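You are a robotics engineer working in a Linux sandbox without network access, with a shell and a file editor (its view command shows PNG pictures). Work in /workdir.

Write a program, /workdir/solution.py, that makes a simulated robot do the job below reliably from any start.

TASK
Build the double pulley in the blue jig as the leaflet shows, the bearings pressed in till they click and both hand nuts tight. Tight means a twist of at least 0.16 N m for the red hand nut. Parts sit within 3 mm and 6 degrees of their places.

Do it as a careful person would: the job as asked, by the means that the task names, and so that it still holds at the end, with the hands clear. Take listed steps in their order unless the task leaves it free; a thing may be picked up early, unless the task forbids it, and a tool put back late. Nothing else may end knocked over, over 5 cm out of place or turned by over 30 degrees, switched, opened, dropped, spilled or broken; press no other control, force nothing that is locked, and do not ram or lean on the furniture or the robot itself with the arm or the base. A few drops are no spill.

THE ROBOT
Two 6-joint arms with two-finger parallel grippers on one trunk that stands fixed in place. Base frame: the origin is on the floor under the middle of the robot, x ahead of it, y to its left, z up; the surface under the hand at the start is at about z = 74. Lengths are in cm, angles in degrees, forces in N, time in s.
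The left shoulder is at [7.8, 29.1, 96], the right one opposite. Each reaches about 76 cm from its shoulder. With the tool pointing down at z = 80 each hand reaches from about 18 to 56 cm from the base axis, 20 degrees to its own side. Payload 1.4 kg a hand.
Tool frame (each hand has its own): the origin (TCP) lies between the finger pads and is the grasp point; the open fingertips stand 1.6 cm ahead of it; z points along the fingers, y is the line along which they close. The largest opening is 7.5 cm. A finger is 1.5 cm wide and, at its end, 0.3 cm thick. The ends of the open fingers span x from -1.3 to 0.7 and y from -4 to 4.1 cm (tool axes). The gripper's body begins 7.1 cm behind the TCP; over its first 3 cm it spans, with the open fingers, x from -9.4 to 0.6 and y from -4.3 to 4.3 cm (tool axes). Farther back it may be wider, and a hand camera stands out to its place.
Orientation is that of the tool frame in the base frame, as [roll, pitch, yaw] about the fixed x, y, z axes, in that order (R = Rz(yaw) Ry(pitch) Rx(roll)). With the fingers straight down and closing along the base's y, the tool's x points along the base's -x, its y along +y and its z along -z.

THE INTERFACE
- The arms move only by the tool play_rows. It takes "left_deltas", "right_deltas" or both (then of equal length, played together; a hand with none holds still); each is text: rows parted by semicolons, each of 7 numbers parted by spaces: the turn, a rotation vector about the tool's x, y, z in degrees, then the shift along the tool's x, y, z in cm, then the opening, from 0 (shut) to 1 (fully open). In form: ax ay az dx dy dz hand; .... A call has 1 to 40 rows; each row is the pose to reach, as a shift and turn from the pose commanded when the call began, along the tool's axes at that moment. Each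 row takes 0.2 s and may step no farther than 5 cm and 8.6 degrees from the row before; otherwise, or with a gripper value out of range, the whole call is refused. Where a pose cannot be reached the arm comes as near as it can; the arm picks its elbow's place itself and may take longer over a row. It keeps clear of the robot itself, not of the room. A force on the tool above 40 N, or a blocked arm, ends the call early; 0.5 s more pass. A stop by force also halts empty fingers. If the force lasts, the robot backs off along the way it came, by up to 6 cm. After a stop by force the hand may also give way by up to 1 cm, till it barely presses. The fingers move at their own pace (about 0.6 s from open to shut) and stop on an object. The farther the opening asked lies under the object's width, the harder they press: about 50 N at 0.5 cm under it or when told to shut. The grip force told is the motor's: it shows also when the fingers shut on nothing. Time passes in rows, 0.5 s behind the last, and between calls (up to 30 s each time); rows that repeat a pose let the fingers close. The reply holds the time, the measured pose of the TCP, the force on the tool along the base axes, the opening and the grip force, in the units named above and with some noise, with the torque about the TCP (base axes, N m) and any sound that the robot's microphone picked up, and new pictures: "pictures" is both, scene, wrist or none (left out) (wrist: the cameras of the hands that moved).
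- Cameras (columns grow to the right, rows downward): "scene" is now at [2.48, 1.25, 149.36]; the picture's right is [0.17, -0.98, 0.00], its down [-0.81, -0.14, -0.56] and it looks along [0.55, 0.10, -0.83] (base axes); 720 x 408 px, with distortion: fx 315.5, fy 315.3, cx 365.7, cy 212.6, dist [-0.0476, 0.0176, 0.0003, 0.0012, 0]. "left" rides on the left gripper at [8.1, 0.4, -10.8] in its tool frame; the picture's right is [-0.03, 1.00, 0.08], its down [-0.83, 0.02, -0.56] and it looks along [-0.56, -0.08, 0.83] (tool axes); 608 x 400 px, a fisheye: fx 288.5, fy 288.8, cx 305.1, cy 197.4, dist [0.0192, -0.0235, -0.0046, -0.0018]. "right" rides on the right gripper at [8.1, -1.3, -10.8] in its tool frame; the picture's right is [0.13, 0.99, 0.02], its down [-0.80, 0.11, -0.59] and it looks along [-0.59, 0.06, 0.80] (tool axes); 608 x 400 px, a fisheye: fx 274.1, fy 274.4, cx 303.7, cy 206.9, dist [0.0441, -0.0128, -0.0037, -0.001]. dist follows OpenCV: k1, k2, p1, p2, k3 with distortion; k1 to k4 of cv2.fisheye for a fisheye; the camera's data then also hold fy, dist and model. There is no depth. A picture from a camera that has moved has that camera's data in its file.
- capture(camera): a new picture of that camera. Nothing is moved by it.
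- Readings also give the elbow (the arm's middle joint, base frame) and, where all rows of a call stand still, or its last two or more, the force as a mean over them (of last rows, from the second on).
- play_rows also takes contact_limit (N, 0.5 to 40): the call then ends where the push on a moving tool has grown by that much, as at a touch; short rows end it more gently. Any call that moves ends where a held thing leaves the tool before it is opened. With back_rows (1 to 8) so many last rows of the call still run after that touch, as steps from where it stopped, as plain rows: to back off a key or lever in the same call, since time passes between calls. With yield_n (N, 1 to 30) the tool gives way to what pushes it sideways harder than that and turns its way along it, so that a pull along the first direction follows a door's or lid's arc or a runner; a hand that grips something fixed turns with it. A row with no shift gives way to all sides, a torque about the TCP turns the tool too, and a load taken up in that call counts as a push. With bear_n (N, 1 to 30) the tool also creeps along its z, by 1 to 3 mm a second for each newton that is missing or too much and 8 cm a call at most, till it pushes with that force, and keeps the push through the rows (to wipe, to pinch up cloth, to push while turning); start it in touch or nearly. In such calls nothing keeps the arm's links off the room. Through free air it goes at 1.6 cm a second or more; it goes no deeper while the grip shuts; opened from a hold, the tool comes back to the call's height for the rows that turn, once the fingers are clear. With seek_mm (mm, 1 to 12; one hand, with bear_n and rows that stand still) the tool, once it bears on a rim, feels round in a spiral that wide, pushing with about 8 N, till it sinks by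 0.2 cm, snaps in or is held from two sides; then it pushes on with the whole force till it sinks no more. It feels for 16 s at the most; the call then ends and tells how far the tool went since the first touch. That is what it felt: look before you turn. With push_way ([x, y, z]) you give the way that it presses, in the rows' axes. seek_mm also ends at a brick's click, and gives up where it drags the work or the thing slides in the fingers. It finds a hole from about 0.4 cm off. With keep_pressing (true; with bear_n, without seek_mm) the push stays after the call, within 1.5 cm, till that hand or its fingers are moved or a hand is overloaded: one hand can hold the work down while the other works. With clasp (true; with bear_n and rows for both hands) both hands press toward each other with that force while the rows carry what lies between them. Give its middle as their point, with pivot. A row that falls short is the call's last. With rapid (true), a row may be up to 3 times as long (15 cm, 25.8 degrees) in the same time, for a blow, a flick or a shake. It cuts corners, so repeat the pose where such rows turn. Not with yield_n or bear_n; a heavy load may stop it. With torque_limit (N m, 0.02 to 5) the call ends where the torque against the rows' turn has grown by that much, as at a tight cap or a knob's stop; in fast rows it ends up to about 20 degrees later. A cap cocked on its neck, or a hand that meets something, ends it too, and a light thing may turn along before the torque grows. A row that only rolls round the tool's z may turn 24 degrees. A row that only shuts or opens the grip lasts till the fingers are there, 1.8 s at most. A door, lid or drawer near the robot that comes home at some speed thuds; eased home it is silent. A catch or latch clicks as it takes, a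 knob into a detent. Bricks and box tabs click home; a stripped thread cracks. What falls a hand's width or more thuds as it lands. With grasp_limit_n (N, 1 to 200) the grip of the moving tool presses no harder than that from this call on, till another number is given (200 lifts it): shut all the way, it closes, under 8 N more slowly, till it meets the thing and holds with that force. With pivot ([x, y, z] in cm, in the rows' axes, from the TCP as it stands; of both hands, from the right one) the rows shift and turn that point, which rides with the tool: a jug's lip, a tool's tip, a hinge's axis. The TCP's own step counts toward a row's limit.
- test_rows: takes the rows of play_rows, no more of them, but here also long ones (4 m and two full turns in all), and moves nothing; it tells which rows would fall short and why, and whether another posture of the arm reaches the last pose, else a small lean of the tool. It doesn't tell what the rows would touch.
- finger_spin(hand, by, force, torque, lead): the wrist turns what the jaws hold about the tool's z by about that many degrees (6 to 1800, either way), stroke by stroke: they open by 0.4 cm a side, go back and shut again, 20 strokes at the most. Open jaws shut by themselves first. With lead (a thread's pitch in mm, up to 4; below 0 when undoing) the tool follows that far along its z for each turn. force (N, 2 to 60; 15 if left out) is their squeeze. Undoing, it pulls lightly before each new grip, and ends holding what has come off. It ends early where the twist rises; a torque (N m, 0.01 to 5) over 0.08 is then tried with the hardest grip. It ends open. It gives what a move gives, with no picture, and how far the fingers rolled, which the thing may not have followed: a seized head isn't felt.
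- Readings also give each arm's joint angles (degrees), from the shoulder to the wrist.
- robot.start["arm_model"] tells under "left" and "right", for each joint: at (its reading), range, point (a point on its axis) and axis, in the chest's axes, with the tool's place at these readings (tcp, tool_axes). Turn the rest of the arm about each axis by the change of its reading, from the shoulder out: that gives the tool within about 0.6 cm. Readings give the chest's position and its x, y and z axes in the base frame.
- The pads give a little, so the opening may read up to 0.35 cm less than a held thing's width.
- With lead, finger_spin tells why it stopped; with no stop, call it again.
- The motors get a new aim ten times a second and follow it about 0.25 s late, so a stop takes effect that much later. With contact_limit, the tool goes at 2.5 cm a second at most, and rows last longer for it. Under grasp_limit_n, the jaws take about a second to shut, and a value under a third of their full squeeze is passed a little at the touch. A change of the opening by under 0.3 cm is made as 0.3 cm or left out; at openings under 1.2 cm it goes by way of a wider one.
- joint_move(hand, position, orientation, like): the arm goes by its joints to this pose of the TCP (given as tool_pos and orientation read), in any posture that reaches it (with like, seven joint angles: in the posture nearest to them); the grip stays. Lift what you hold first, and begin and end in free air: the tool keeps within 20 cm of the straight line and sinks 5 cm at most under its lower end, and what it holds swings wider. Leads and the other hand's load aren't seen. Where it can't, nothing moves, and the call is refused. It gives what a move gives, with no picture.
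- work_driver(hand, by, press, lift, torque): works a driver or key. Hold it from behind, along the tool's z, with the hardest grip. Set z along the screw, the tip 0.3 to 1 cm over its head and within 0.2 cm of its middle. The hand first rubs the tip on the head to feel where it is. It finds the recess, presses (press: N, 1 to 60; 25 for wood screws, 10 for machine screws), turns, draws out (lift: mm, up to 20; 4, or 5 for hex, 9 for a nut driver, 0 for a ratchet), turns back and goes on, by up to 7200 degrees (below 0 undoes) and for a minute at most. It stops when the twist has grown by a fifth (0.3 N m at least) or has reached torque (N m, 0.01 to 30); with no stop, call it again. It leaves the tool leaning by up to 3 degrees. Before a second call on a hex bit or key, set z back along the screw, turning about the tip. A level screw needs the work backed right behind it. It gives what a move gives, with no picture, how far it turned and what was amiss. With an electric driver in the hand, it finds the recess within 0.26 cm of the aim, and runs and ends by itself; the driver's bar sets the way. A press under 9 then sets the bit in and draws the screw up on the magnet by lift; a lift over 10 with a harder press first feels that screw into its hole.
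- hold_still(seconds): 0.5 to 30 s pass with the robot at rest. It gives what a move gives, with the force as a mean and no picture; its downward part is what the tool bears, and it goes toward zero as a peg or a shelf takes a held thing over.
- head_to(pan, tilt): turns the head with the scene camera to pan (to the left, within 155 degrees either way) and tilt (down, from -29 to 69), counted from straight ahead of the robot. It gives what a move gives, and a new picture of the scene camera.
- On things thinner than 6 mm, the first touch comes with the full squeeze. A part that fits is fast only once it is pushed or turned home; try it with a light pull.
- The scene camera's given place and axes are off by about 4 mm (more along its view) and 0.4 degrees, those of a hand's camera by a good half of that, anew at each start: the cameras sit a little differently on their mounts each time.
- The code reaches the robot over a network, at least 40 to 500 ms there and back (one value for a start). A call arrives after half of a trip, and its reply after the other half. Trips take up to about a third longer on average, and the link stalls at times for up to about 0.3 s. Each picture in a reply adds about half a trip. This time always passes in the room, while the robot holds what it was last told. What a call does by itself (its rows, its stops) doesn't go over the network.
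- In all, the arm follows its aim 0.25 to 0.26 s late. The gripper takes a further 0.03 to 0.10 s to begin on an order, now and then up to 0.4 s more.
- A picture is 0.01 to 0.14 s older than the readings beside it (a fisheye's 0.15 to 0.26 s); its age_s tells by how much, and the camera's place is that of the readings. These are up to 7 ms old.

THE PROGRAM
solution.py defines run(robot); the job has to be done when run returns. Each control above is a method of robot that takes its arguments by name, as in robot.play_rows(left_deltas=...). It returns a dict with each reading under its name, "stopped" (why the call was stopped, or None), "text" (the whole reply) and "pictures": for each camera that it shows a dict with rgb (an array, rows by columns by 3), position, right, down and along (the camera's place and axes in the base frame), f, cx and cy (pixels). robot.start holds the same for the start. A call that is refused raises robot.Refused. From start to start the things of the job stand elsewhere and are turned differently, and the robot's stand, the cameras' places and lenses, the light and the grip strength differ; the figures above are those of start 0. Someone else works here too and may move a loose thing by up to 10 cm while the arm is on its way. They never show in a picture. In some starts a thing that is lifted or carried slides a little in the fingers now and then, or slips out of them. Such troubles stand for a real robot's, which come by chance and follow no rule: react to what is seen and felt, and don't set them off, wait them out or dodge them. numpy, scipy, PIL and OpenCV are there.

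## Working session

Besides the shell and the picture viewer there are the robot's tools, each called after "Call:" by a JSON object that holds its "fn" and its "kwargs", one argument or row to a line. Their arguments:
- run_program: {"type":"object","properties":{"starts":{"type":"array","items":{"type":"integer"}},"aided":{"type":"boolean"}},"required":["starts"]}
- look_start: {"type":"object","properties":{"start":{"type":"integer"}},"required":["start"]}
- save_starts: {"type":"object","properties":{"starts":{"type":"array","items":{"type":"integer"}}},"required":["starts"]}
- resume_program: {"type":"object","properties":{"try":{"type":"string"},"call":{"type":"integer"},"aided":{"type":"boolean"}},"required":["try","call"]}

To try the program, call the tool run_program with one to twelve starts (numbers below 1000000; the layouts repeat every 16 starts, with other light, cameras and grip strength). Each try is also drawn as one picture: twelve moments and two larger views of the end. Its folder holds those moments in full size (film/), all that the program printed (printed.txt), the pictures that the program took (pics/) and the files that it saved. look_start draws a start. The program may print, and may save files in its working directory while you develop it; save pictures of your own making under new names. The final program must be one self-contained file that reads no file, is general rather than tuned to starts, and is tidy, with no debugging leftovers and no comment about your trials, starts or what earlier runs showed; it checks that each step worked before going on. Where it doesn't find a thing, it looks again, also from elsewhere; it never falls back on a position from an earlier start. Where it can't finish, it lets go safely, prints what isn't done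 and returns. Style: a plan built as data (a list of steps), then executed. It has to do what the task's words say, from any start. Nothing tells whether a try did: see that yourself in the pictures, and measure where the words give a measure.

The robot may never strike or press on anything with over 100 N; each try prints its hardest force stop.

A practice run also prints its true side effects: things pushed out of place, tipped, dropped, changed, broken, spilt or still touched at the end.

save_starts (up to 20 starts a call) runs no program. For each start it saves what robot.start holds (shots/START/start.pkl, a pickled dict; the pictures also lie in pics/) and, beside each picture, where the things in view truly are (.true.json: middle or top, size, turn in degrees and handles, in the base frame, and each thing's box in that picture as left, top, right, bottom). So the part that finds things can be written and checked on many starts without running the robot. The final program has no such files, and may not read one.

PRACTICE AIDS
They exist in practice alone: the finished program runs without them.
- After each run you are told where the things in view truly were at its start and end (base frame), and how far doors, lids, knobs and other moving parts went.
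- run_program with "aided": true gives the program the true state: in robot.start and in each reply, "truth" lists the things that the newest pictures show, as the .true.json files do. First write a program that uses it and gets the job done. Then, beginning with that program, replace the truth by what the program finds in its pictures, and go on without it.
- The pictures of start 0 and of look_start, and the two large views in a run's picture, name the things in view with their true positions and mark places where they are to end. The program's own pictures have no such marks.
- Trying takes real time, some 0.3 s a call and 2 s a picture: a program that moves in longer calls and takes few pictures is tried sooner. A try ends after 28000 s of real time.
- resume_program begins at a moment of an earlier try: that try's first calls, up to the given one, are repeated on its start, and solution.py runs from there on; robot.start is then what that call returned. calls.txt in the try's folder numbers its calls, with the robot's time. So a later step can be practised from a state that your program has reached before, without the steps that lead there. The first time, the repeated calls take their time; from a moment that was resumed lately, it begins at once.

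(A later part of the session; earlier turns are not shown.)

```bash
cd /workdir && ls runs | tail -30 && wc -l src/*.py && cat src/l_skills.py
```

```text
037_start18
037_start19
037_start21
037_start23
038_start200
038_start201
038_start202
038_start203
038_start204
038_start205
038_start206
038_start207
038_start208
038_start209
038_start210
038_start211
039_start22
039_start23
040_start212
040_start213
040_start214
040_start215
040_start216
040_start217
040_start218
040_start219
040_start220
040_start221
040_start222
040_start223
    77 src/a_geometry.py
    86 src/b_shapes.py
    81 src/b_sizes.py
    51 src/c_picture.py
   179 src/d_tracking.py
    61 src/e_kinematics.py
   234 src/f_belief.py
   216 src/g_robot.py
   107 src/h_eyes.py
   218 src/i_search.py
   176 src/j_workplace.py
   254 src/k_planner.py
   426 src/l_skills.py
    58 src/m_plan.py
  2224 total
# --------------------------------------------------------------------------------------
# Handling the parts.
# --------------------------------------------------------------------------------------


@dataclass
class Seat:
    """Where a part belongs. Heights are those of its foot over the studded plate's."""
    height: float
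    mouths: tuple  # the heights at which it has to find a pin or a rim on its way down
    lean: float  # how far it may seem to lean when it lies right
    play: float = 0.6  # how far aside it can be once it is past a mouth
    short: float = 0.0  # how much higher it may stay till it is pressed or screwed down


SEATS = {
    PLATE: Seat(0.0, (0.52,), lean=1.4, play=0.3),
    GUARD: Seat(PLATE_TOP, (2.05,), lean=5),
    BUSH: Seat(PLATE_TOP, (STUD_TOP,), lean=10),
    WHEEL: Seat(1.2, (STUD_TOP, 2.55), lean=5),
    BEARING: Seat(2.65, (STUD_TOP,), lean=14, short=0.65),
    SPACER: Seat(3.65, (STUD_TOP,), lean=14),
    COVER: Seat(4.65, (STUD_TOP,), lean=3),
    NUT: Seat(5.9, (STUD_TOP,), lean=8, short=0.28),
}
NUT_HOME, THREAD = 5.05, 0.15
SNUG, TIGHT = 0.12, 0.4  # twists in N m; the second is the 0.16 asked for and an allowance for the joints' friction
ON_BEARING = Grip(BEARING.height, 0.0, 1.4)
IN_FINGERS = np.r_[0.02, 0.01, 0.02, np.radians([0.4, 1.0, 0.4])]


class Fitter:
    def __init__(self, robot):
        self.body = Body(robot)
        self.belief, self.workplace = self.body.belief, Workplace(self.body)
        self.fitted, self.clicked, self.snug, self.tried = {}, set(), set(), []

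    # Looking.

    def watch(self, arm, thing, stir=spread(0.04, 0.0, 0.0, 0.6)):
        view = View(self.body, arm.side)
        view.follow(thing, stir)
        return view

    def watch_load(self, arm):
        """Make sure that the held thing is still there, and see how it sits in the fingers."""
        if not self.holds(arm):
            raise Setback(f"the {arm.held.kind.name} slipped out of the fingers")
        View(self.body, arm.side).follow(arm.held, IN_FINGERS, arm.place @ pose(PINCH))

    @staticmethod
    def holds(arm):
        return arm.held is not None and arm.opening > arm.held_width - 0.45

    def survey(self):
        self.workplace.survey()

    # Taking and leaving.

    def take(self, carry):
        thing, arm, name = carry.thing, self.body.use(carry.side), carry.thing.kind.name
        planned = self.belief.place(thing) @ carry.hold
        self.tried.append(planned)
        arm.travel(planned, carry.grip.gap)
        self.workplace.review(self.watch(arm, thing))
        if thing.missing or np.abs(difference(self.belief.place(thing) @ carry.hold, planned) / spread(1.5, 1.5, 15, 15)).max() > 1:
            raise Setback(f"the {name} is not where it was")
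        self.close_in(arm, thing, carry.hold)
        self.grasp(arm, thing, carry.grip)
        arm.glide(arm.within_reach(shifted(arm.place, 3 * Z)), stride=0.7)
        self.watch_load(arm)
        return arm

    def close_in(self, arm, thing, hold):
        """Bring the open fingers down around a thing, checking the way by eye."""
        place = self.belief.relative(thing, None).place
        tips = apply(place @ hold, FINGERTIPS)[:, 2].min()
        hold = inverse(place) @ shifted(place @ hold, max(0.1 - tips, 0) * Z)
        held_up = np.clip(0.25 - tips, 0, 0.15)  # the table may stop the fingertips so much short
        height = clearance = apply(place, thing.kind.rims * self.belief.scale)[:, 2].max() - tips + 0.9
        for attempt in range(9):
            arm.glide(shifted(self.belief.place(thing) @ hold, height * Z), stride=1.0 if height else 0.5)
            if self.watch(arm, thing).misses(thing) and height:
                thing.missing = True
                raise Setback(f"the {thing.kind.name} does not show between the fingers")
            error = difference(arm.place, self.belief.place(thing) @ hold)[:3]
            error[2] -= np.clip(error[2], 0, held_up)
            if not height and np.abs(error).max() < 0.14 + 0.007 * attempt ** 2:
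                return
            blocked = np.abs(error[:2]).max() > 0.35 + 0.05 * attempt if height else error[2] > 0.6
            height = clearance if blocked else 0.0
        raise Setback(f"the fingers do not get round the {thing.kind.name}")

    def grasp(self, arm, thing, grip):
        arm.shut()
        if abs(arm.opening - grip.width * self.belief.scale) > grip.leeway:
            width = arm.opening
            arm.open(grip.gap)
            raise Setback(f"the fingers shut to {width:.1f} cm, which does not suit the {thing.kind.name}")
        load = self.belief.relative(thing, arm.side)
        skew = wrapped(heading(inverse(load.place)[:3, 1]) - 90 - grip.yaws[0], 180) * any(grip.skews)
        self.belief.put(thing, arm.side, load @ Estimate(pose(axes=turn(Z, skew))))
        arm.held, arm.grip, arm.held_width, self.workplace.handled = thing, grip, arm.opening, thing
        pinch = pose(apply(arm.place, PINCH))
        self.belief.unsettle(thing, spread(0.12, 0.02, 0.7, 3.0), pinch)
        View(self.body, arm.side).follow(thing, spread(0.03, 0.01, 0.3, 1.2), pinch)

    def release(self, arm):
        thing = arm.held
        self.belief.hand_over(thing, None)
        arm.open(arm.grip.gap)
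        return thing

    def set_down(self, arm, place):
        arm.travel(place @ inverse(arm.load))
        for height, stride in ((1.2, 1.0), (-0.1, 0.25)):
            self.watch_load(arm)
            arm.glide(shifted(place @ inverse(arm.load), height * Z), stride)
        self.release(arm)
        arm.rise()

    def move_over(self, carry):
        """Stand a thing at another place on the table."""
        arm, thing = self.take(carry), carry.thing
        _, place = Planner(self.workplace).leave(arm, carry.goal, lift=2.5)
        self.set_down(arm, place)
        self.belief.lay(thing, pose(self.belief.place(thing)[:3, 3] * [1, 1, 0], place[:3, :3]))
        if not self.watch(arm, thing).shows(thing):
            raise Setback(f"the {thing.kind.name} does not stand where it was put")
        self.workplace.handled = None

    def stand_up_strays(self):
        """Bring whatever has fallen back upright on the table. From upside down, that takes two turns."""
        for _ in range(5):
            self.workplace.account()
            strays = self.workplace.strays()
            if not strays:
                return
            carry, self.workplace.handled = Planner(self.workplace).righting(strays[0]), strays[0]
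            if carry.cost > UNFIT:
                raise Setback(f"no hand can get at the fallen {carry.thing.kind.name}")
            self.take(carry)
            self.let_go()
        raise Setback("a fallen part does not stand up")

    def gather(self):
        """Move the parts that the pulley would later bar the hand from."""
        self.stand_up_strays()
        for thing in self.workplace.loose():
            if thing.missing or thing.kind is PLATE:
                continue
            now, later = Planner(self.workplace), Planner(self.workplace, finished=True)
            place = self.belief.place(thing)
            if later.carry(thing, place, place).cost > now.carry(thing, place, place).cost + 12:
                carry = now.relay(thing, self.seat(thing.kind, 0), later)
                if carry.cost < UNFIT:
                    self.move_over(carry)

    # Fitting.

    @property
    def base(self):
        return self.fitted.get((PLATE, 0), self.workplace.jig)

    def seat_estimate(self, kind, stud, height=None):
        height = (SEATS[kind].height if height is None else height) + (FLOOR if self.base.kind is JIG else 0)
        return self.belief.frame(self.base) @ self.belief.scaled(pose([stud * STUD, 0, height]))

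    def seat(self, kind, stud, height=None):
        return self.seat_estimate(kind, stud, height).place

    def landing(self, kind, stud):
        return self.seat(kind, stud, SEATS[kind].height + SEATS[kind].short)

    def fetch(self, kind, stud):
        """Get a part of a kind into a hand that can bring it to its seat, if need be by way of the table."""
        for _ in range(4):
            self.stand_up_strays()
            things = self.workplace.supply(kind)
            if self.workplace.strays():
                continue
            planner, seat = Planner(self.workplace), self.landing(kind, stud)
            direct = min((planner.carry(thing, self.belief.place(thing), seat) for thing in things), key=lambda c: c.cost)
            relay = planner.relay(direct.thing, seat, planner)
            if min(direct.cost, relay.cost) > UNFIT:
                direct.thing.missing = True
                raise Setback(f"no hand can get at the {kind.name}")
            if direct.cost <= relay.cost:
                return self.take(direct)
            self.move_over(relay)
        raise Setback(f"the {kind.name} does not come within reach")

    def fit(self, kind, stud):
        """Put a part of a kind on its seat: on one of the studs (1 or -1) or midway between them (0)."""
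        if self.fell_into_place(kind, stud):
            return
        arm, seat = self.fetch(kind, stud), SEATS[kind]
        cost, landing = Planner(self.workplace).leave(arm, self.landing(kind, stud), lift=7)
        if cost > UNFIT:
            raise Setback(f"the {kind.name} sits badly in the fingers")
        turned = inverse(self.landing(kind, stud)) @ landing

        def goal(height):
            return self.seat(kind, stud, height) @ turned

        self.tried.append(landing @ inverse(arm.load))
        arm.travel(landing @ inverse(arm.load))
        self.watch_load(arm)
        for mouth in seat.mouths:
            self.enter(arm, goal, mouth)
        self.slide_down(arm, goal, seat.height + seat.short)
        if kind is NUT:
            arm.orbit(arm.place, goal(seat.height)[:3, 3], -30 * eased(10), push=1.5)
        if not self.confirm(arm, self.release(arm), stud, seat.short):
            raise Setback(f"the {kind.name} does not lie on its seat")

    def fell_into_place(self, kind, stud):
        """Whether a part that was lost over its seat has come to lie on it."""
        landing, seat = self.landing(kind, stud), SEATS[kind]
        self.workplace.account(landing)
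        for thing in self.workplace.at_hand(kind):
            off = inverse(landing) @ self.belief.place(thing)
            askew = 0 if stud else abs(wrapped(heading(off[:3, 0]), 180))
            if np.abs(off[:3, 3]).max() < 0.5 + seat.short / 2 and tilt(off) < seat.lean + 2 and askew < 8:
                return self.confirm(self.body.in_use, thing, stud, seat.short)
        return False

    def offset(self, thing, goal):
        return difference(self.belief.place(thing), goal)

    def enter(self, arm, goal, mouth):
        """Lower the held thing past a height at which it has to find a pin or a rim."""
        thing, seat, drift = arm.held, SEATS[arm.held.kind], np.zeros(3)
        depth, sure_depth = min(mouth - seat.height, 1.0), min(mouth - seat.height - seat.short, 1.0)

        def lower():
            arm.glide(shifted(goal(mouth - depth), -drift) @ inverse(arm.load), stride=0.15)

        def passed():
            self.watch_base(arm)
            offset = self.offset(thing, goal(mouth))
            return offset[2] < -sure_depth / 2 and np.abs(offset[:2]).max() < seat.play

        for attempt in range(5):
            for _ in range(3):
                arm.glide(goal(mouth + 0.65) @ inverse(arm.load))
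                self.watch_base(arm)
                if np.abs(self.offset(thing, goal(mouth))[:2]).max() < 0.25:
                    break
            lower()
            if passed():
                return
            miss = self.offset(thing, goal(mouth))[:3]
            drift += miss * [1, 1, 0] / (attempt + 2)
            if abs(miss[2]) < depth / 2 and thing.kind is not PLATE:
                resting = self.seat_estimate(thing.kind, 0, mouth - 0.04).inverse() @ self.belief.frame(thing)
                self.belief.settle(resting, spread(np.inf, 0.08, np.inf, np.inf))
            level = mouth + self.offset(thing, goal(mouth))[2] - 0.15 * depth
            arm.rub(goal(level) @ inverse(arm.load), push=1.0 + depth, radius=0.35 + 0.07 * attempt,
                    twist=min(12 / thing.kind.reach, 5) if thing.kind.period == 180 else 0)
            if passed():
                return
            if self.offset(thing, goal(level))[2] < 0:
                lower()
                if passed():
                    return
        raise Setback(f"the {thing.kind.name} does not go on")

    def stir_base(self):
        """Allow for the play that the studded plate has in the jig."""
        if self.base.kind is PLATE:
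            self.belief.unsettle(self.base, spread(0.05, 0, 0, 0.35))

    def watch_base(self, arm):
        self.stir_base()
        self.watch_load(arm)

    def slide_down(self, arm, goal, height):
        """Lower the held thing along its pin. If it binds because the fingers hold it askew, it will sink once they open."""
        arm.glide(goal(height) @ inverse(arm.load), stride=0.3)
        for push in (2.0, 4.0):
            self.watch_base(arm)
            short = self.offset(arm.held, goal(height))[2]
            if short < 0.35:
                return
            arm.rub(goal(height + short - 0.35) @ inverse(arm.load), push, radius=0.15, twist=0, turns=2)

    def confirm(self, arm, thing, stud, short=0.0):
        """Rise and see whether a thing lies on its seat, or at most so far short of it. If so, it counts as fitted."""
        kind, belief = thing.kind, self.belief
        turned = Estimate(pose(axes=turn(Z, heading(belief.relative(thing, self.base).place[:3, 0]))))
        belief.put(thing, thing.carrier, belief.frame(thing.carrier).inverse() @ self.seat_estimate(kind, stud) @ turned)
        belief.unsettle(thing, spread(0.1, 0.2 + short / 3, 1.5 + 5 * short, 1.5))
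        arm.rise()
        self.stir_base()
        shown = self.watch(arm, thing, spread(0.03, 0.05, 0.4, 0.5)).shows(thing)
        seated = (self.seat_estimate(kind, stud) @ turned).inverse() @ belief.frame(thing)
        if not shown or (np.abs(seated.place[:3, 3]) > 0.27 + short * Z).any() or tilt(seated.place) > SEATS[kind].lean:
            return False
        across, upward = 0.2 if kind is PLATE else 0.05, 0.1 if kind is NUT else 0.04
        belief.settle(seated, spread(across, upward + short, 0.4 + 20 * short, np.inf))
        belief.hand_over(thing, self.base)
        self.fitted[kind, stud], self.workplace.handled = thing, None
        return True

    # Pressing the bearings in.

    def press(self, stud):
        """Push a bearing down, with a fingertip on either side of the stud, until it clicks."""
        bearing, tip = self.fitted[BEARING, stud], FINGERTIPS[0] - 0.15 * X
        _, side, pitch, yaw = Planner(self.workplace).sweep(self.belief.place(bearing), ON_BEARING, 0)
        arm, axes = self.body.use(side), tool_axes(yaw, pitch)

        def over(height):
            foot = self.belief.relative(bearing, self.base).place[2, 3] / self.belief.scale
            return pose(self.seat(BEARING, stud, foot + BEARING.height)[:3, 3] + height * Z - axes @ tip, axes)

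        self.tried.append(over(0))
        arm.travel(over(0), 2.8)
        for force in (8, 40):
            if stud not in self.clicked:
                self.straddle(arm, bearing, over)
                if arm.push(tip, force):
                    self.clicked.add(stud)
                arm.open(2.8)
        if stud not in self.clicked:
            raise Setback("the bearing did not click")
        if not self.confirm(arm, bearing, stud):
            raise Setback("the bearing does not lie on its seat")

    def straddle(self, arm, bearing, over):
        """Set the fingertips on a bearing; `over` gives the tool's pose for a height above it."""
        def look():
            self.watch(arm, bearing, spread(0.005, 0.04, 0.5, 0))
            return np.abs(difference(arm.place, over(0))[:3])

        look()
        for attempt in range(5):
            arm.glide(over(0.6), stride=0.7)
            if look()[:2].max() < 0.3 + 0.1 * attempt:
                arm.gap = ON_BEARING.gap
                arm.glide(over(-0.1), stride=0.15)
                if (look() / [1, 1, 2]).max() < 0.16 + 0.04 * attempt:
                    return
        raise Setback("the fingertips do not get on the bearing")

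    # Screwing the nuts down.

    def tighten(self, stud):
        """Screw a hand nut down stroke by stroke: briskly while it runs free, then with feeling."""
        nut, grip = self.fitted[NUT, stud], GRIPS[NUT][0]
        planner, place = Planner(self.workplace), self.belief.place(nut)
        span = 144 if planner.sweep(place, grip, 144)[0] < planner.sweep(place, grip, 72)[0] + 4 else 72
        _, side, pitch, first = planner.sweep(place, grip, span)
        arm = self.body.use(side)

        def axis():
            return self.belief.place(nut)[:3, 3]

        def hold(yaw):
            return pose(axis()) @ grip.hold(self.belief.scale, yaw, pitch)

        def aligned():
            return first - 28 + wrapped(heading(self.belief.place(nut)[:3, 0]) - first + 28, NUT.period)

        self.tried.append(hold(aligned()))
        arm.travel(hold(aligned()), grip.gap)
        for _ in range(3600 // span):
            self.watch(arm, nut, spread(0.01, 0.03, 0.1, 1.5))
            for _ in range(3):
                arm.glide(hold(aligned()))
                if np.abs(difference(arm.place, hold(aligned()))[:3]).max() < 0.25:
                    break
            yaw = aligned()
            arm.shut()
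            if abs(arm.opening - grip.width * self.belief.scale) > grip.leeway:
                raise Setback("the fingers missed the hand nut")
            before = arm.place
            tight = self.stroke(arm, nut, hold(yaw), yaw - first + span)
            by = np.degrees(difference(arm.place, before)[5])
            screwed = Estimate(pose(by / 360 * THREAD * Z, turn(Z, by)))
            self.belief.put(nut, self.base, self.belief.relative(nut, self.base) @ screwed)
            self.stir_base()
            arm.open(grip.gap)
            if tight:
                arm.rise()
                shown = self.watch(arm, nut, spread(0.01, 0.03, 0.1, 3)).shows(nut)
                if not shown or self.belief.relative(nut, self.base).place[2, 3] > (NUT_HOME + 0.25) * self.belief.scale:
                    raise Setback("the hand nut does not sit on the plate")
                return
            back = aligned() - yaw - by
            arm.orbit(hold(yaw + by), axis(), back * np.r_[eased(int(abs(back) / 5.2) + 1), 1])
        raise Setback("the hand nut does not get tight")

    def stroke(self, arm, nut, start, room):
        """Turn the gripped nut clockwise by about as much as there is room. Returns whether it is tight."""
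        axis, idle, stopped = self.belief.place(nut)[:3, 3], max(arm.twist, 0), None
        if nut in self.snug:
            for by in np.arange(1.5, min(room + 10, 36), 1.5):
                if arm.orbit(start, axis, [-by], push=3.0):
                    raise Setback("the hand was stopped at the hand nut")
                if arm.twist - idle > TIGHT:
                    return True
        else:
            stopped = arm.orbit(start, axis, -np.arange(4, room + 2, 4), push=2.5, torque_limit=0.2)
        (self.snug.add if stopped or arm.twist - idle > SNUG else self.snug.discard)(nut)
        return False

    # Ending.

    def let_go(self):
        """Leave both hands empty and clear of everything."""
        for arm in self.body.arms.values():
            if self.holds(arm):
                self.set_down(arm, Planner(self.workplace).resting(arm))
            elif arm.held:
                self.release(arm)
            elif not arm.gap:
                arm.open(arm.opening + 2)
            arm.rise()

    def withdraw(self):
        for arm in self.body.arms.values():
            arm.park()
```

```bash
cd /workdir && cat src/m_plan.py src/g_robot.py
```

```text
# --------------------------------------------------------------------------------------
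# The plan, in the leaflet's order.
# --------------------------------------------------------------------------------------

TRIES = 7


@dataclass
class Step:
    text: str
    action: object
    arguments: tuple = ()


def build_plan():
    def on_both_studs(text, action, *arguments):
        return [Step(text.format(name), action, (*arguments, stud)) for name, stud in (("first", 1), ("second", -1))]

    return [
        Step("find the jig and the parts", Fitter.survey),
        Step("bring out the parts that lie behind the jig", Fitter.gather),
        Step("lay the studded plate in the jig", Fitter.fit, (PLATE, 0)),
        Step("stand the guard on its pins", Fitter.fit, (GUARD, 0)),
        *on_both_studs("put the {} bush on", Fitter.fit, BUSH),
        *on_both_studs("put the {} wheel on", Fitter.fit, WHEEL),
        *on_both_studs("put the {} bearing on", Fitter.fit, BEARING),
        *on_both_studs("press the {} bearing in till it clicks", Fitter.press),
        *on_both_studs("put the {} spacer on", Fitter.fit, SPACER),
        Step("lay the drilled plate on", Fitter.fit, (COVER, 0)),
        *on_both_studs("put the {} hand nut on", Fitter.fit, NUT),
        *on_both_studs("tighten the {} hand nut", Fitter.tighten),
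        Step("make sure that the first hand nut is still tight", Fitter.tighten, (1,)),
        Step("take the hands away", Fitter.withdraw),
    ]


def carry_out(fitter, step):
    """Try a step until it works, beginning each try with empty hands. Returns whether it did."""
    fitter.tried = []
    for _ in range(TRIES):
        try:
            fitter.let_go()
            fitter.workplace.failed = list(fitter.tried)
            step.action(fitter, *step.arguments)
            return True
        except Setback as setback:
            print(f"To {step.text}: {setback}.")
    return False


def run(robot):
    fitter, plan = Fitter(robot), build_plan()
    for index, step in enumerate(plan):
        if not carry_out(fitter, step):
            carry_out(fitter, plan[-1])
            print("Not done:", "; ".join(left.text for left in plan[index:-1] or plan[-1:]) + ".")
            return
    print("The pulley is built.")
# --------------------------------------------------------------------------------------
# Moving the arms. Goals are true poses; the belief turns them into what the motors read.
# --------------------------------------------------------------------------------------

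FULL_OPENING = 7.5
TRAVEL_HEIGHT = 11.5
PINCH = np.array([-0.1, 0.0, 1.0])  # the middle of the pads' ends
FINGERTIPS = np.array([[0.65, 0.0, 1.62], [-0.5, 0.0, 1.62]])
FRICTION_LAG = np.array([0.26, 0.5, 0.4, 0.33, 0.2, 0.29])
STIFFNESS = np.radians([8000, 8000, 8000, 1000, 1000, 1000])  # N cm for a degree
BACKLASH = np.array([0.17, 0, 0, 0, 0.1, 0.1])


class Setback(Exception):
    """A step went wrong and has to be tried afresh."""


def eased(count):
    """Shares of a way, from just after 0 up to 1, that start and end gently."""
    return (1 - np.cos(np.linspace(0, np.pi, count + 1)[1:])) / 2


class Body:
    """The robot, its latest readings and the belief that they feed."""

    def __init__(self, robot):
        self.robot, self.belief, self.readings, self.clicks = robot, Belief(), dict(robot.start), 0
        self.arms, self.in_use = {side: Arm(self, side) for side in SHOULDERS}, None

    def call(self, control, **arguments):
        try:
            reply = getattr(self.robot, control)(**arguments)
        except self.robot.Refused as refusal:
            raise Setback(f"the robot refused {control}: {refusal}") from refusal
        self.readings.update(reply)
        self.clicks += len(re.findall(r"heard:.*(?:snap|click)", reply["text"]))
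        for side, arm in self.arms.items():
            self.belief.read(side, arm.angles)
        return reply

    def aim_at_readings(self):
        """A stop or a move by the joints leaves both arms aiming at where they are."""
        for arm in self.arms.values():
            arm.command = arm.reading

    def use(self, side):
        """One arm, with the other out of its way."""
        for arm in self.arms.values():
            if arm.side != side:
                arm.park()
        self.in_use = self.arms[side]
        return self.in_use


class Arm:
    def __init__(self, body, side):
        self.body, self.belief, self.side = body, body.belief, side
        self.command, self.command_is_known, self.gap = self.reading, True, FULL_OPENING
        self.held, self.grip, self.held_width = None, None, 0.0
        self.mount_is_known = False

    def sensed(self, name):
        return np.asarray(self.body.readings[f"{self.side}_{name}"], float)

    @property
    def reading(self):
        return pose(self.sensed("tool_pos"), Rotation.from_euler("xyz", self.sensed("orientation"), True).as_matrix())

    @property
    def angles(self):
        return joint_angles(self.side, self.reading)

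    @property
    def opening(self):
        return float(self.sensed("opening"))

    @property
    def twist(self):
        """The torque, in N m, that withstands a clockwise turn about the upright."""
        return self.sensed("moment")[2]

    @property
    def place(self):
        return self.belief.place(self.side)

    @property
    def load(self):
        """The pose of the held thing in the tool's frame."""
        return self.belief.relative(self.held, self.side).place

    def play(self, commands, **options):
        """Send poses as the motors read them, one a row. Returns why it stopped, or None."""
        rows = [self.command]
        for command in commands:
            start, step = rows[-1], difference(command, rows[-1])
            count = int(max(np.linalg.norm(step[:3]) / 4.8, np.degrees(np.linalg.norm(step[3:])) / 8.3)) + 1
            rows += [nudged(start, step * (index + 1) / count) for index in range(count)]
        for first in range(1, len(rows), 40):
            steps = inverse(self.command) @ np.array(rows[first:first + 40])
            table = [[*np.degrees(rotation_vector(step[:3, :3])), *step[:3, 3], self.gap / FULL_OPENING] for step in steps]
            text = "; ".join(" ".join(f"{value:.4f}" for value in row) for row in table)
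            reply = self.body.call("play_rows", **{f"{self.side}_deltas": text}, **options)
            stopped = reply["stopped"] or ("out of reach" if "out of reach" in reply["text"] else None)
            if stopped:
                self.command_is_known = False
                self.body.aim_at_readings()
                return stopped
            self.command = rows[first:first + 40][-1]
        return None

    def strain(self, angles, force, point):
        """How far the soft joints must be told to go on for a point on the tool to exert a force."""
        return force @ joint_slopes(link_frames(self.side, angles), point)[:3] / STIFFNESS

    def play_angles(self, path, **options):
        if self.held:
            weight, middle = self.held.kind.weight * self.belief.scale ** 3, apply(self.load, Z)
            path = [angles + self.strain(angles, weight * Z, middle) for angles in path]
        return self.play([link_frames(self.side, angles)[-1] for angles in np.clip(path, *JOINT_RANGES.T)], **options)

    def move(self, path):
        stopped = self.play_angles(path)
        if stopped:
            raise Setback(f"the {self.side} arm was stopped: {stopped}")

    def shut(self):
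        self.gap = 0.0
        self.play([self.command] * 2)

    def open(self, gap):
        """Stop pressing on anything, and open the fingers."""
        self.held, self.gap = None, min(gap, FULL_OPENING)
        self.play_angles([self.angles] * 2)

    def swing(self, goal):
        """Move briskly by the joints to a true pose, without dipping on the way."""
        start, end = self.angles, self.belief.angles_for(self.side, goal)
        tools = [link_frames(self.side, angles)[-1] for angles in np.linspace(start, end, 7)]
        steps = np.array([difference(*pair) for pair in itertools.pairwise(tools)]).reshape(-1, 2, 3)
        shares = np.r_[eased(int(6 * (np.linalg.norm(steps, axis=2) / [2.2, np.radians(5.0)]).max()) + 2), 1]
        path = np.array([link_frames(self.side, start + (end - start) * share)[-1] for share in shares])
        path[:, 2, 3] = np.maximum(path[:, 2, 3], min(tools[0][2, 3], tools[-1][2, 3]))
        self.move(joint_angles(self.side, path))

    def glide(self, goal, stride=0.5):
        """Move on a straight line to a true pose, leading each joint by its friction."""
        start, step = self.place, difference(goal, self.place)
        count = int(max(np.linalg.norm(step[:3]) / stride, np.degrees(np.linalg.norm(step[3:])) / 4)) + 3
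        shares = np.r_[0, eased(count)]
        path = self.belief.angles_for(self.side, np.array([nudged(start, step * share) for share in shares]))
        leads = FRICTION_LAG * np.tanh(np.diff(path, axis=0) / np.diff(shares)[:, None] / 0.08)
        self.move([*(path[1:] + leads), path[-1] + leads[-1], path[-1]])

    def rub(self, centre, push, radius, twist, turns=4):
        """Bear down lightly on the held thing and circle with it round a true pose, outward and back."""
        point, shares = self.load[:3, 3], np.linspace(0, 1, 8 * turns + 1)
        sizes, phases = np.interp(shares, [0, 0.7, 1], [0, 1, 0]), 2 * np.pi * turns * shares
        steps = np.zeros((len(shares), 6))
        steps[:, [0, 1, 5]] = np.c_[radius * np.cos(phases), radius * np.sin(phases), np.radians(twist) * np.sin(0.62 * phases)]
        tools = [nudged(centre @ pose(point), size * step) @ pose(-point) for size, step in zip(sizes, steps)]
        path = self.belief.angles_for(self.side, np.array(tools))
        leads = (FRICTION_LAG + BACKLASH) * np.tanh(np.diff(path, axis=0) / 0.05)
        pressed = self.strain(path[0], -push * Z, point)
        self.move([*(path[1:] + leads + pressed), path[-1] + pressed])

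    def push(self, point, most):
        """Press down with a point of the tool, harder and harder, then ease off. Returns whether it clicked."""
        angles, clicks, force, stopped = self.angles, self.body.clicks, 0, None
        while force < most and self.body.clicks == clicks and not stopped:
            stopped = self.play_angles([angles + self.strain(angles, -(force + more) * Z, point) for more in (1.3, 2.7, 4)])
            force += 4
        self.play_angles([angles + self.strain(angles, -less * Z, point) for less in np.linspace(0 if stopped else force, 0, 8)[1:]])
        return self.body.clicks > clicks

    def orbit(self, start, axis, yaws, push=0.0, **options):
        """Go through a true pose's turns about the upright through a point. Returns why it stopped, or None."""
        turns = np.array([pose(axis, turn(Z, yaw)) @ pose(-axis) for yaw in yaws])
        path = self.belief.angles_for(self.side, turns @ start)
        return self.play_angles([angles + self.strain(angles, -push * Z, PINCH) for angles in path], **options)

    def within_reach(self, tool):
        """A pose, drawn in toward the shoulder as far as it takes to reach it."""
        inward = unit((SHOULDERS[self.side] - tool[:3, 3]) * [1, 1, 0])
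        tools = np.array([shifted(tool, inward * distance) for distance in np.arange(0, 20, 0.25)])
        angles = self.belief.angles_for(self.side, tools)
        return tools[np.argmax((joint_margin(angles) > 1.5) & (angles[:, 2] > 34))]

    def above(self, tool):
        """The pose over a given one at which the fingers and their load pass over everything."""
        points = np.vstack([FINGERTIPS, apply(self.load, self.held.kind.rims)]) if self.held else FINGERTIPS
        lowest = apply(tool, points)[:, 2].min() - self.belief.table
        return self.within_reach(shifted(tool, max(TRAVEL_HEIGHT - lowest, 0) * Z))

    def rise(self):
        if self.above(self.place)[2, 3] > self.place[2, 3] + 0.7:
            self.glide(self.above(self.place), stride=1.0)
        if not self.command_is_known:
            # After a stop the motors' aim is known only roughly; a move to a stated pose fixes it again.
            self.command_is_known = True
            self.body.aim_at_readings()
            self.body.call("joint_move", hand=self.side, position=self.sensed("tool_pos").tolist(),
                           orientation=self.sensed("orientation").tolist())

    def travel(self, tool, gap=None):
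        """Go up, and across to above a true pose."""
        self.rise()
        self.gap = self.gap if gap is None else gap
        self.swing(self.above(tool))

    def park(self):
        outward = np.sign(SHOULDERS[self.side][1])
        parked = pose([22, 55 * outward, 98], tool_axes(55 * outward, 0))
        if np.linalg.norm(difference(parked, self.place)[:3]) > 4:
            self.travel(parked, FULL_OPENING)
```

```bash
cd /workdir && cat dev/trace.py && cat dev/tr.sh dev/rec.sh && cat src/b_sizes.py && cat src/h_eyes.py
```

```text
# ---- dev tracing ----
import pickle,time,sys,functools,os
np.set_printoptions(legacy='1.25',linewidth=220,formatter={'float':lambda v:f'{v:.2f}'})
class Rec:
    def __init__(s,robot): s.r=robot; s.start=robot.start; s.Refused=robot.Refused; s.log=[]; s.n=0; s.views={}
    def __getattr__(s,name):
        def f(**kw):
            try: r=getattr(s.r,name)(**kw)
            except s.Refused as e: s.log.append((name,kw,str(e))); raise
            s.n+=1; s.log.append((name,kw,{**r,'pictures':{c:{k:v for k,v in p.items() if k!='rgb'} for c,p in (r.get('pictures') or {}).items()}}))
            extra=[l for l in r['text'].split('\n') if not l.startswith(('left_','right_','left joints','right joints','clock','chest','head pan','taken','played','stops so far'))]
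            if extra or r.get('stopped'): T('   >>',name,r.get('stopped'),extra)
            return r
        return f
REC=None; TF=None
def T(*a): print(REC.n,*a,file=TF,flush=True)
def nm(t): return t.kind.name.split()[0][:4]+str(t.unknowns.start//6-11)
def _wrap(cls,name,before=None,after=None):
    old=getattr(cls,name)
    @functools.wraps(old)
    def f(self,*a,**k):
        if before: before(self,*a,**k)
        r=old(self,*a,**k)
        if after: after(r,self,*a,**k)
        return r
    setattr(cls,name,f)
def _keep(v): REC.views[REC.n]=(v.camera,[(t.kind.name,v.solids([t])[0][1],v.seen.get(t) and v.seen[t].quality) for t in v.belief.known()],v.arm and (inverse(v.eye().place)@v.arm.place,v.arm.opening,v.belief.scale))
TN={PLATE:'studded side plate',GUARD:'orange cable guard',COVER:'drilled side plate',BUSH:'brass bush',WHEEL:'black pulley wheel',SPACER:'white spacer',BEARING:'ball bearing',NUT:'red hand nut'}
def _true(b,t):
    c=apply(b.place(t),[0,0,t.kind.height/2*b.scale]); ts=[u for u in REC.log[-1][2].get('truth',[]) if u['name']==TN.get(t.kind)]
    if not ts: return ''
    u=min(ts,key=lambda u:np.linalg.norm(c-u['centre'])); d=c-u['centre']
    return f"TRUE d[{d[0]:.1f} {d[1]:.1f} {d[2]:.1f}] t{u.get('tilt')}"
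def _follow(r,v,t,*a,**k):
    _keep(v); b=v.belief; s=v.seen.get(t); f=sys._getframe(2); who=[]
    while f and len(who)<1:
        if not f.f_code.co_name.startswith(('watch','f','passed')) or f.f_code.co_name in('fit',): who.append(f.f_code.co_name)
        f=f.f_back
    base=FIT.base; P=b.relative(t,base if t is not base else FIT.workplace.jig).place; H=b.relative(t,v.camera).place; A=v.arm.place; d=apply(A,PINCH)-b.place(t)[:3,3]; fw=unit(np.cross(A[:3,1],Z))
    T(f"  {who[0][:8]:8s} {v.camera[0]} {nm(t)}",f"q{s.quality:.2f}/{s.surprise:.1f}/{s.count}" if s else 'UNSEEN','' if v.shows(t) else 'NO',f"base{P[:3,3]/b.scale} y{heading(P[:3,0]):.1f} t{tilt(P):.1f} pinch{np.array([d@fw,d@A[:3,1],d[2]])} op{v.arm.opening:.2f} F{v.arm.sensed('wrist_force')[2]:.0f}",_true(b,t),*[f'!{nm(o)}:{x.quality:.2f}/{x.surprise:.0f}' for o,x in v.seen.items() if x and o is not t and not v.shows(o) and x.count>30])
_wrap(View,'follow',after=_follow)
_wrap(Workplace,'review',after=lambda r,w,v,*a,**k:(_keep(v),any(t.missing for t in w.parts) and T('  missing',[nm(t) for t in w.parts if t.missing])))
_wrap(Chart,'find',after=lambda r,c,t:t.missing or c.view.camera=='scene' and REC.n<6 or T('  found',nm(t),c.belief.place(t)[:3,3]))
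def _take(f,c):
    A=f.belief.place(c.thing)@c.hold; B=c.goal@c.hold
    T(f" take {nm(c.thing)} {c.side} cost {c.cost:.1f} pitch {np.degrees(np.arcsin(-A[2,0])):.0f} roll {np.degrees(np.arcsin(A[2,1])):.0f} at {A[:2,3]} q",f.belief.angles_for(c.side,A).round().astype(int),f"to {B[:2,3]}",f.belief.angles_for(c.side,B).round().astype(int))
_wrap(Fitter,'take',before=_take)
_wrap(Planner,'sweep',after=lambda r,*a:T('  sweep',a[-1],r))
_wrap(Fitter,'stroke',after=lambda r,f,a,n,*m:T(f"  stroke {'TIGHT' if r else 'STOP' if n in f.snug else ''} M{a.twist}"))
_co=carry_out
def carry_out(fitter,step):
    global FIT; FIT=fitter; T('STEP',step.text,f'cpu {time.process_time():.0f} scale {fitter.belief.scale:.3f}'); return _co(fitter,step)
_wrap(Setback,'__init__',before=lambda s,m:T('SETBACK',m))
_run=run
def run(robot):
    global REC,TF
    REC=Rec(robot); TF=open('trace.txt','w')
    try: _run(REC)
    finally: pickle.dump((REC.log,REC.views,{**robot.start,'pictures':{}}),open('log.pkl','wb'))
_wrap(Arm,'rub',before=lambda *a,**k:T('  rub'))
_wrap(Arm,'push',after=lambda r,a,p,m:T('  push',m,r))
_wrap(Workplace,'examine',before=lambda w,t,p:(T('  examine',nm(t),p[:3,3]),TRIALS.clear()),after=lambda r,w,t,p:T('  examined',r,*[f'{q:.2f}/t{tilt(P):.0f}' for q,P in sorted(TRIALS[-10:],key=lambda x:-x[0])[:6]],*([w.belief.relative(t,None).place[:3,3],f't{tilt(w.belief.place(t)):.0f}',_true(w.belief,t)] if r else [])))
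TRIALS=[]
_wrap(Workplace,'trial',after=lambda r,*a:TRIALS.append(r))
_lp=lying_poses
def lying_poses(kind,point,charts,scale):
    import copy,types
    b=charts[0].belief; vs=[]
    for c in charts:
        v=c.view; vs.append(dict(camera=v.camera,picture={**vars(v.picture),'rgb':v.picture.rgb.astype(np.float16)},mount=v.mount,kept=v.kept.place,opening=v.arm.opening))
    B={**vars(b),'things':[(t.kind.name,t.unknowns,t.local,b.things.index(t.carrier) if isinstance(t.carrier,Thing) else t.carrier,t.missing) for t in b.things]}
    pickle.dump((kind.name,point,vs,B,np.packbits(charts[0].area),REC.log[-1][2].get('truth')),open(f'ex{REC.n}.pkl','wb'))
    return _lp(kind,point,charts,scale)
_wrap(Planner,'resting',after=lambda r,p,a:T(f"  resting {r[:3,3]} t{tilt(r):.0f} pitch {pitch_of(r@inverse(a.load)):.0f}",p.belief.angles_for(a.side,r@inverse(a.load)).round().astype(int)))
_wrap(Planner,'righting',after=lambda c,p,t:T(f"  right {nm(t)} {c.side} cost {c.cost:.0f}",*([f"pitch {pitch_of(c.goal@c.hold):.0f} roll {np.degrees(np.arcsin((c.goal@c.hold)[2,1])):.0f} rel {pitch_of(c.hold):.0f} w {c.grip.width}"] if c.side else [])))
#!/bin/bash
# tr.sh run from to [width]
awk -v a=$2 -v b=$3 '$1>=a && $1<=b' /workdir/runs/$1/trace.txt | grep -v "None \[.stops so far" | sed -E 's/ +/ /g; s/([[ -])0\./\1./g; s/q0\./q./; s/base\[/b[/; s/pinch\[/p[/; s/TRUE d/T/; s/; the commanded.*//' | cut -c1-${4:-140}
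#!/bin/bash
# rec.sh run [from] [to]
grep -E "examined|resting|SETBACK|^[0-9]+ +right " /workdir/runs/$1/trace.txt | awk -v a=${2:-0} -v b=${3:-99999} '$1>=a && $1<=b' | sed -E 's/ +/ /g; s/([[ -])0\./\1./g; s/(examined [A-Za-z]+ [^ ]+)( \.[0-9]+\/t[0-9]+)*/\1/; s/TRUE d/T/; s/(pitch -?[0-9]+) \[.*/\1/' | cut -c1-110
@dataclass(eq=False)
class Kind:
    """A kind of part at its nominal size."""
    name: str
    prisms: list
    outline: np.ndarray
    height: float
    waist: float  # the height of the middle of what shows of it
    weight: float
    period: int = 0  # the turn after which it looks the same again; 0 if it is round
    raised: float = 0.0  # how high above the table it waits
    faint: bool = False  # its edges are often washed out
    reversible: bool = False  # it is the same upside down

    @property
    def reach(self):
        return np.linalg.norm(self.outline, axis=1).max()

    @property
    def middle(self):
        return self.height / 2 * Z

    @property
    def rims(self):
        """Points on its outer edges."""
        rims = [[*point, level] for prism in self.prisms for level in (prism.low, prism.high)
                for point in (prism.starts + prism.ends)[1:len(prism.loops[0]):1 + int(3 / prism.radius)] / 2]
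        return np.array(rims)


STUD, PIN = 4.6, 1.3
FLOOR, PLATE_TOP, STUD_TOP = 1.93, 0.4, 6.45
BOTH = (1, -1)

JIG = Kind("jig", [
    Prism(BLUE, oblong(23.0, 9.95, 0.3), 0.05, 1.83, shows="top sides"),
    Prism(BLUE, oblong(15.14, 5.54), 1.83, 2.44, [oblong(14.36, 4.76)]),
    *[Prism(STEEL, circle(0.62, 10.2 * x, 3.7 * y), 1.83, 2.07, shows="top") for x in BOTH for y in BOTH],
    *[Prism(STEEL, circle(0.4, 10.2 * x, 3.7 * y), 1.83, 2.23, shows="") for x in BOTH for y in BOTH],
], oblong(23.0, 10.0), height=2.45, waist=1.0, weight=0.0, period=180)
PLATE = Kind("studded plate", [
    Prism(STEEL, oblong(13.96, 4.36, 0.69), 0, 0.33, shows="top"),
    *[Prism(STEEL, circle(0.453, STUD * x), PLATE_TOP, 5.08, shows="bottom sides") for x in BOTH],
    *[Prism(STEEL, circle(0.48, STUD * x), 5.08, 6.36, shows="bottom sides") for x in BOTH],
    *[Prism(STEEL, circle(0.4, STUD * x), 6.36, STUD_TOP, shows="top") for x in BOTH],
    *[Prism(STEEL, circle(0.272, 0, PIN * y), PLATE_TOP, 2.05) for y in BOTH],
], oblong(14.0, 4.4), height=STUD_TOP, waist=0.3, weight=2.7, period=180)
GUARD = Kind("guard", [
    Prism(ORANGE, oblong(1.394, 4.18, 0.08), 0.04, 4.13, [circle(0.35, 0, PIN * y) for y in BOTH]),
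], oblong(1.4, 4.2), height=4.15, waist=2.1, weight=0.25, period=180, reversible=True)
BUSH = Kind("bush", [
    Prism(BRASS, circle(1.28), 0, 0.67, [circle(0.5)]),
    Prism(BRASS, circle(0.83), 0.67, 2.085, [circle(0.5)], "top sides"),
], circle(1.3), height=2.15, waist=0.9, weight=0.35)
WHEEL = Kind("wheel", [
    Prism(BLACK, circle(3.5), 0.065, 0.085, [circle(0.95)], "top"),
    Prism(BLACK, circle(2.8), 0.1, 2.05, [circle(1.37)], ""),
    Prism(BLACK, circle(3.5), 1.91, 2.06, [circle(1.37)], "top"),
], circle(3.5), height=2.2, waist=1.1, weight=0.7)
BEARING = Kind("bearing", [
    Prism(STEEL, circle(1.3), 0.05, 0.9, [circle(0.52)], ""),
    Prism(RED, circle(1.16), 0.96, 0.97, [circle(0.7)], "top"),
    Prism(RED, circle(1.16), 0.03, 0.04, [circle(0.7)], "bottom"),
], circle(1.3), height=1.0, waist=0.9, weight=0.25, faint=True, reversible=True)
SPACER = Kind("spacer", [
    Prism(WHITE, circle(0.96), 0.05, 0.9, [circle(0.51)]),
], circle(0.95), height=1.0, waist=0.8, weight=0.03, faint=True, reversible=True)
COVER = Kind("drilled plate", [
    Prism(STEEL, oblong(13.92, 4.355), 0, 0.4, [circle(0.54, STUD * x) for x in BOTH], "top bottom"),
], oblong(14.0, 4.4), height=0.4, waist=0.3, weight=1.9, period=180, raised=1.15, faint=True, reversible=True)
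NUT = Kind("hand nut", [
    Prism(RED, circle(1.1), 0.03, 1.12, [circle(0.525)], "bottom sides"),
    Prism(RED, star(1.752, 0.291, 0.026), 1.12, 2.23, [circle(0.525)]),
], circle(2.07), height=2.4, waist=1.7, weight=0.15, period=72)

# A finger in the tool's axes: seen from the front (outward from its pad, z) and its pad (x, z).
FINGER_FRONT = np.array([[0.0, 1.62], [0.1, -1.0], [0.35, -6.0], [2.5, -6.0], [2.5, -5.0], [0.8, -1.0], [0.3, 1.62]])
FINGER_PAD = np.array([[0.65, 1.62], [0.65, -6.0], [-9.4, -6.0], [-9.4, -4.6], [-6.0, -3.7], [-3.5, -2.0],
                       [-2.0, -0.6], [-0.5, 1.62]])


# --------------------------------------------------------------------------------------
# Looking: every picture refines the belief by the known things in it.
# --------------------------------------------------------------------------------------

CLEAREST_FIRST = [NUT, WHEEL, GUARD, JIG, BUSH, PLATE, BEARING, SPACER, COVER]


class View:
    """A new picture, tied to the belief about the camera that took it."""

    def __init__(self, body, camera):
        self.belief, self.camera, self.arm = body.belief, camera, body.arms.get(camera)
        self.picture = Picture(body.call("capture", camera=camera)["pictures"][camera])
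        self.mount = inverse(self.arm.reading) @ self.picture.reported if self.arm else self.picture.reported
        self.seen, self.kept = {}, None
        if self.arm and not self.arm.mount_is_known and not self.arm.held:
            self.track_fingers()

    def mounted(self):
        return Estimate(self.mount) @ self.belief.adjusted(np.eye(4), self.belief.mounts[self.camera])

    def eye(self):
        if self.kept:
            return self.belief.frame(None) @ self.kept
        return self.belief.frame(self.camera) @ self.mounted() if self.arm else self.mounted()

    def keep(self):
        """Tie the picture to the table, so that it stays good when the arm moves on."""
        self.kept = Estimate(inverse(self.belief.place(None)) @ self.eye().place)

    def expected(self, thing):
        return self.belief.unscaled(self.eye().inverse() @ self.belief.frame(thing))

    def solids(self, things):
        eye, scale = inverse(self.eye().place), self.belief.scale
        places = [eye @ self.belief.place(thing) for thing in things]
        return [(thing.kind.prisms, pose(place[:3, 3] / scale, place[:3, :3])) for thing, place in zip(things, places)]

    def gripper(self):
        if not self.arm:
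            return []
        return gripper_solids(inverse(self.mounted().place), self.arm.opening, self.belief.scale)

    def sight(self, thing):
        expected = self.expected(thing)
        others = self.solids([other for other in self.belief.known() if other is not thing]) + self.gripper()
        return sight(self.picture, thing.kind.prisms, expected.place, self.belief.doubt(expected), others)

    def shows(self, thing, surprise=6.5):
        sighting = self.seen.get(thing)
        return bool(sighting) and sighting.quality > (0.35 if thing.kind.faint else 0.4) and sighting.surprise < surprise

    def misses(self, thing):
        """Whether a thing should be in plain view but does not show."""
        return bool(self.seen.get(thing)) and self.seen[thing].count > 40 and not self.shows(thing, surprise=9)

    def track(self, thing):
        """Look for a thing where it should be, and learn from it if it is there."""
        sighting = self.seen[thing] = self.sight(thing)
        if self.shows(thing):
            self.belief.learn(sighting.rows @ self.expected(thing).slope, sighting.values)

    def track_all(self, but=None):
        for thing in sorted(self.belief.known(), key=lambda thing: CLEAREST_FIRST.index(thing.kind)):
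            if thing is not but:
                self.track(thing)

    def follow(self, thing, stir, about=None):
        """Track all things, last one that has likely stirred a little and may have been jolted far more."""
        self.track_all(but=thing)
        self.belief.unsettle(thing, stir, about)
        calm = self.sight(thing)
        with self.belief.supposing():
            self.belief.unsettle(thing, 10 * stir, about)
            jolted = self.sight(thing)
        if calm and jolted and jolted.quality > 0.48:
            if jolted.quality * jolted.count > (1.12 if calm.surprise < 5 else 0.98) * calm.quality * calm.count:
                self.belief.unsettle(thing, 10 * stir, about)
        self.track(thing)

    def align(self):
        """Track all things while the camera's pose is still vague: begin with the one that makes the rest fit best."""
        merits = {}
        for anchor in self.belief.known():
            if anchor.kind.reach > 2:
                with self.belief.supposing():
                    self.track(anchor)
                    if self.shows(anchor):
                        self.track_all(but=anchor)
                        merits[anchor] = sum(self.seen[thing].quality - 0.4 for thing in self.seen if self.shows(thing))
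        if not merits:
            raise Setback(f"the {self.camera} camera shows none of the known things")
        anchor = max(merits, key=merits.get)
        self.track(anchor)
        self.track_all(but=anchor)

    def track_fingers(self):
        """Learn how the camera sits on the gripper from where the fingertips show."""
        (fronts, place), _ = gripper_solids(np.eye(4), self.arm.opening, 1.0)
        tips = [Prism(BLACK, front.starts[front.starts[:, 1] > -2], 0.6, 0.65, shows="top") for front in fronts[1:]]
        expected = self.eye().inverse() @ self.belief.frame(self.camera) @ Estimate(place)
        sighting = sight(self.picture, tips, expected.place, self.belief.doubt(expected), [])
        if sighting and sighting.quality > 0.43 and sighting.surprise < 6.5:
            self.belief.learn(sighting.rows @ expected.slope, sighting.values)
            self.arm.mount_is_known = True
```

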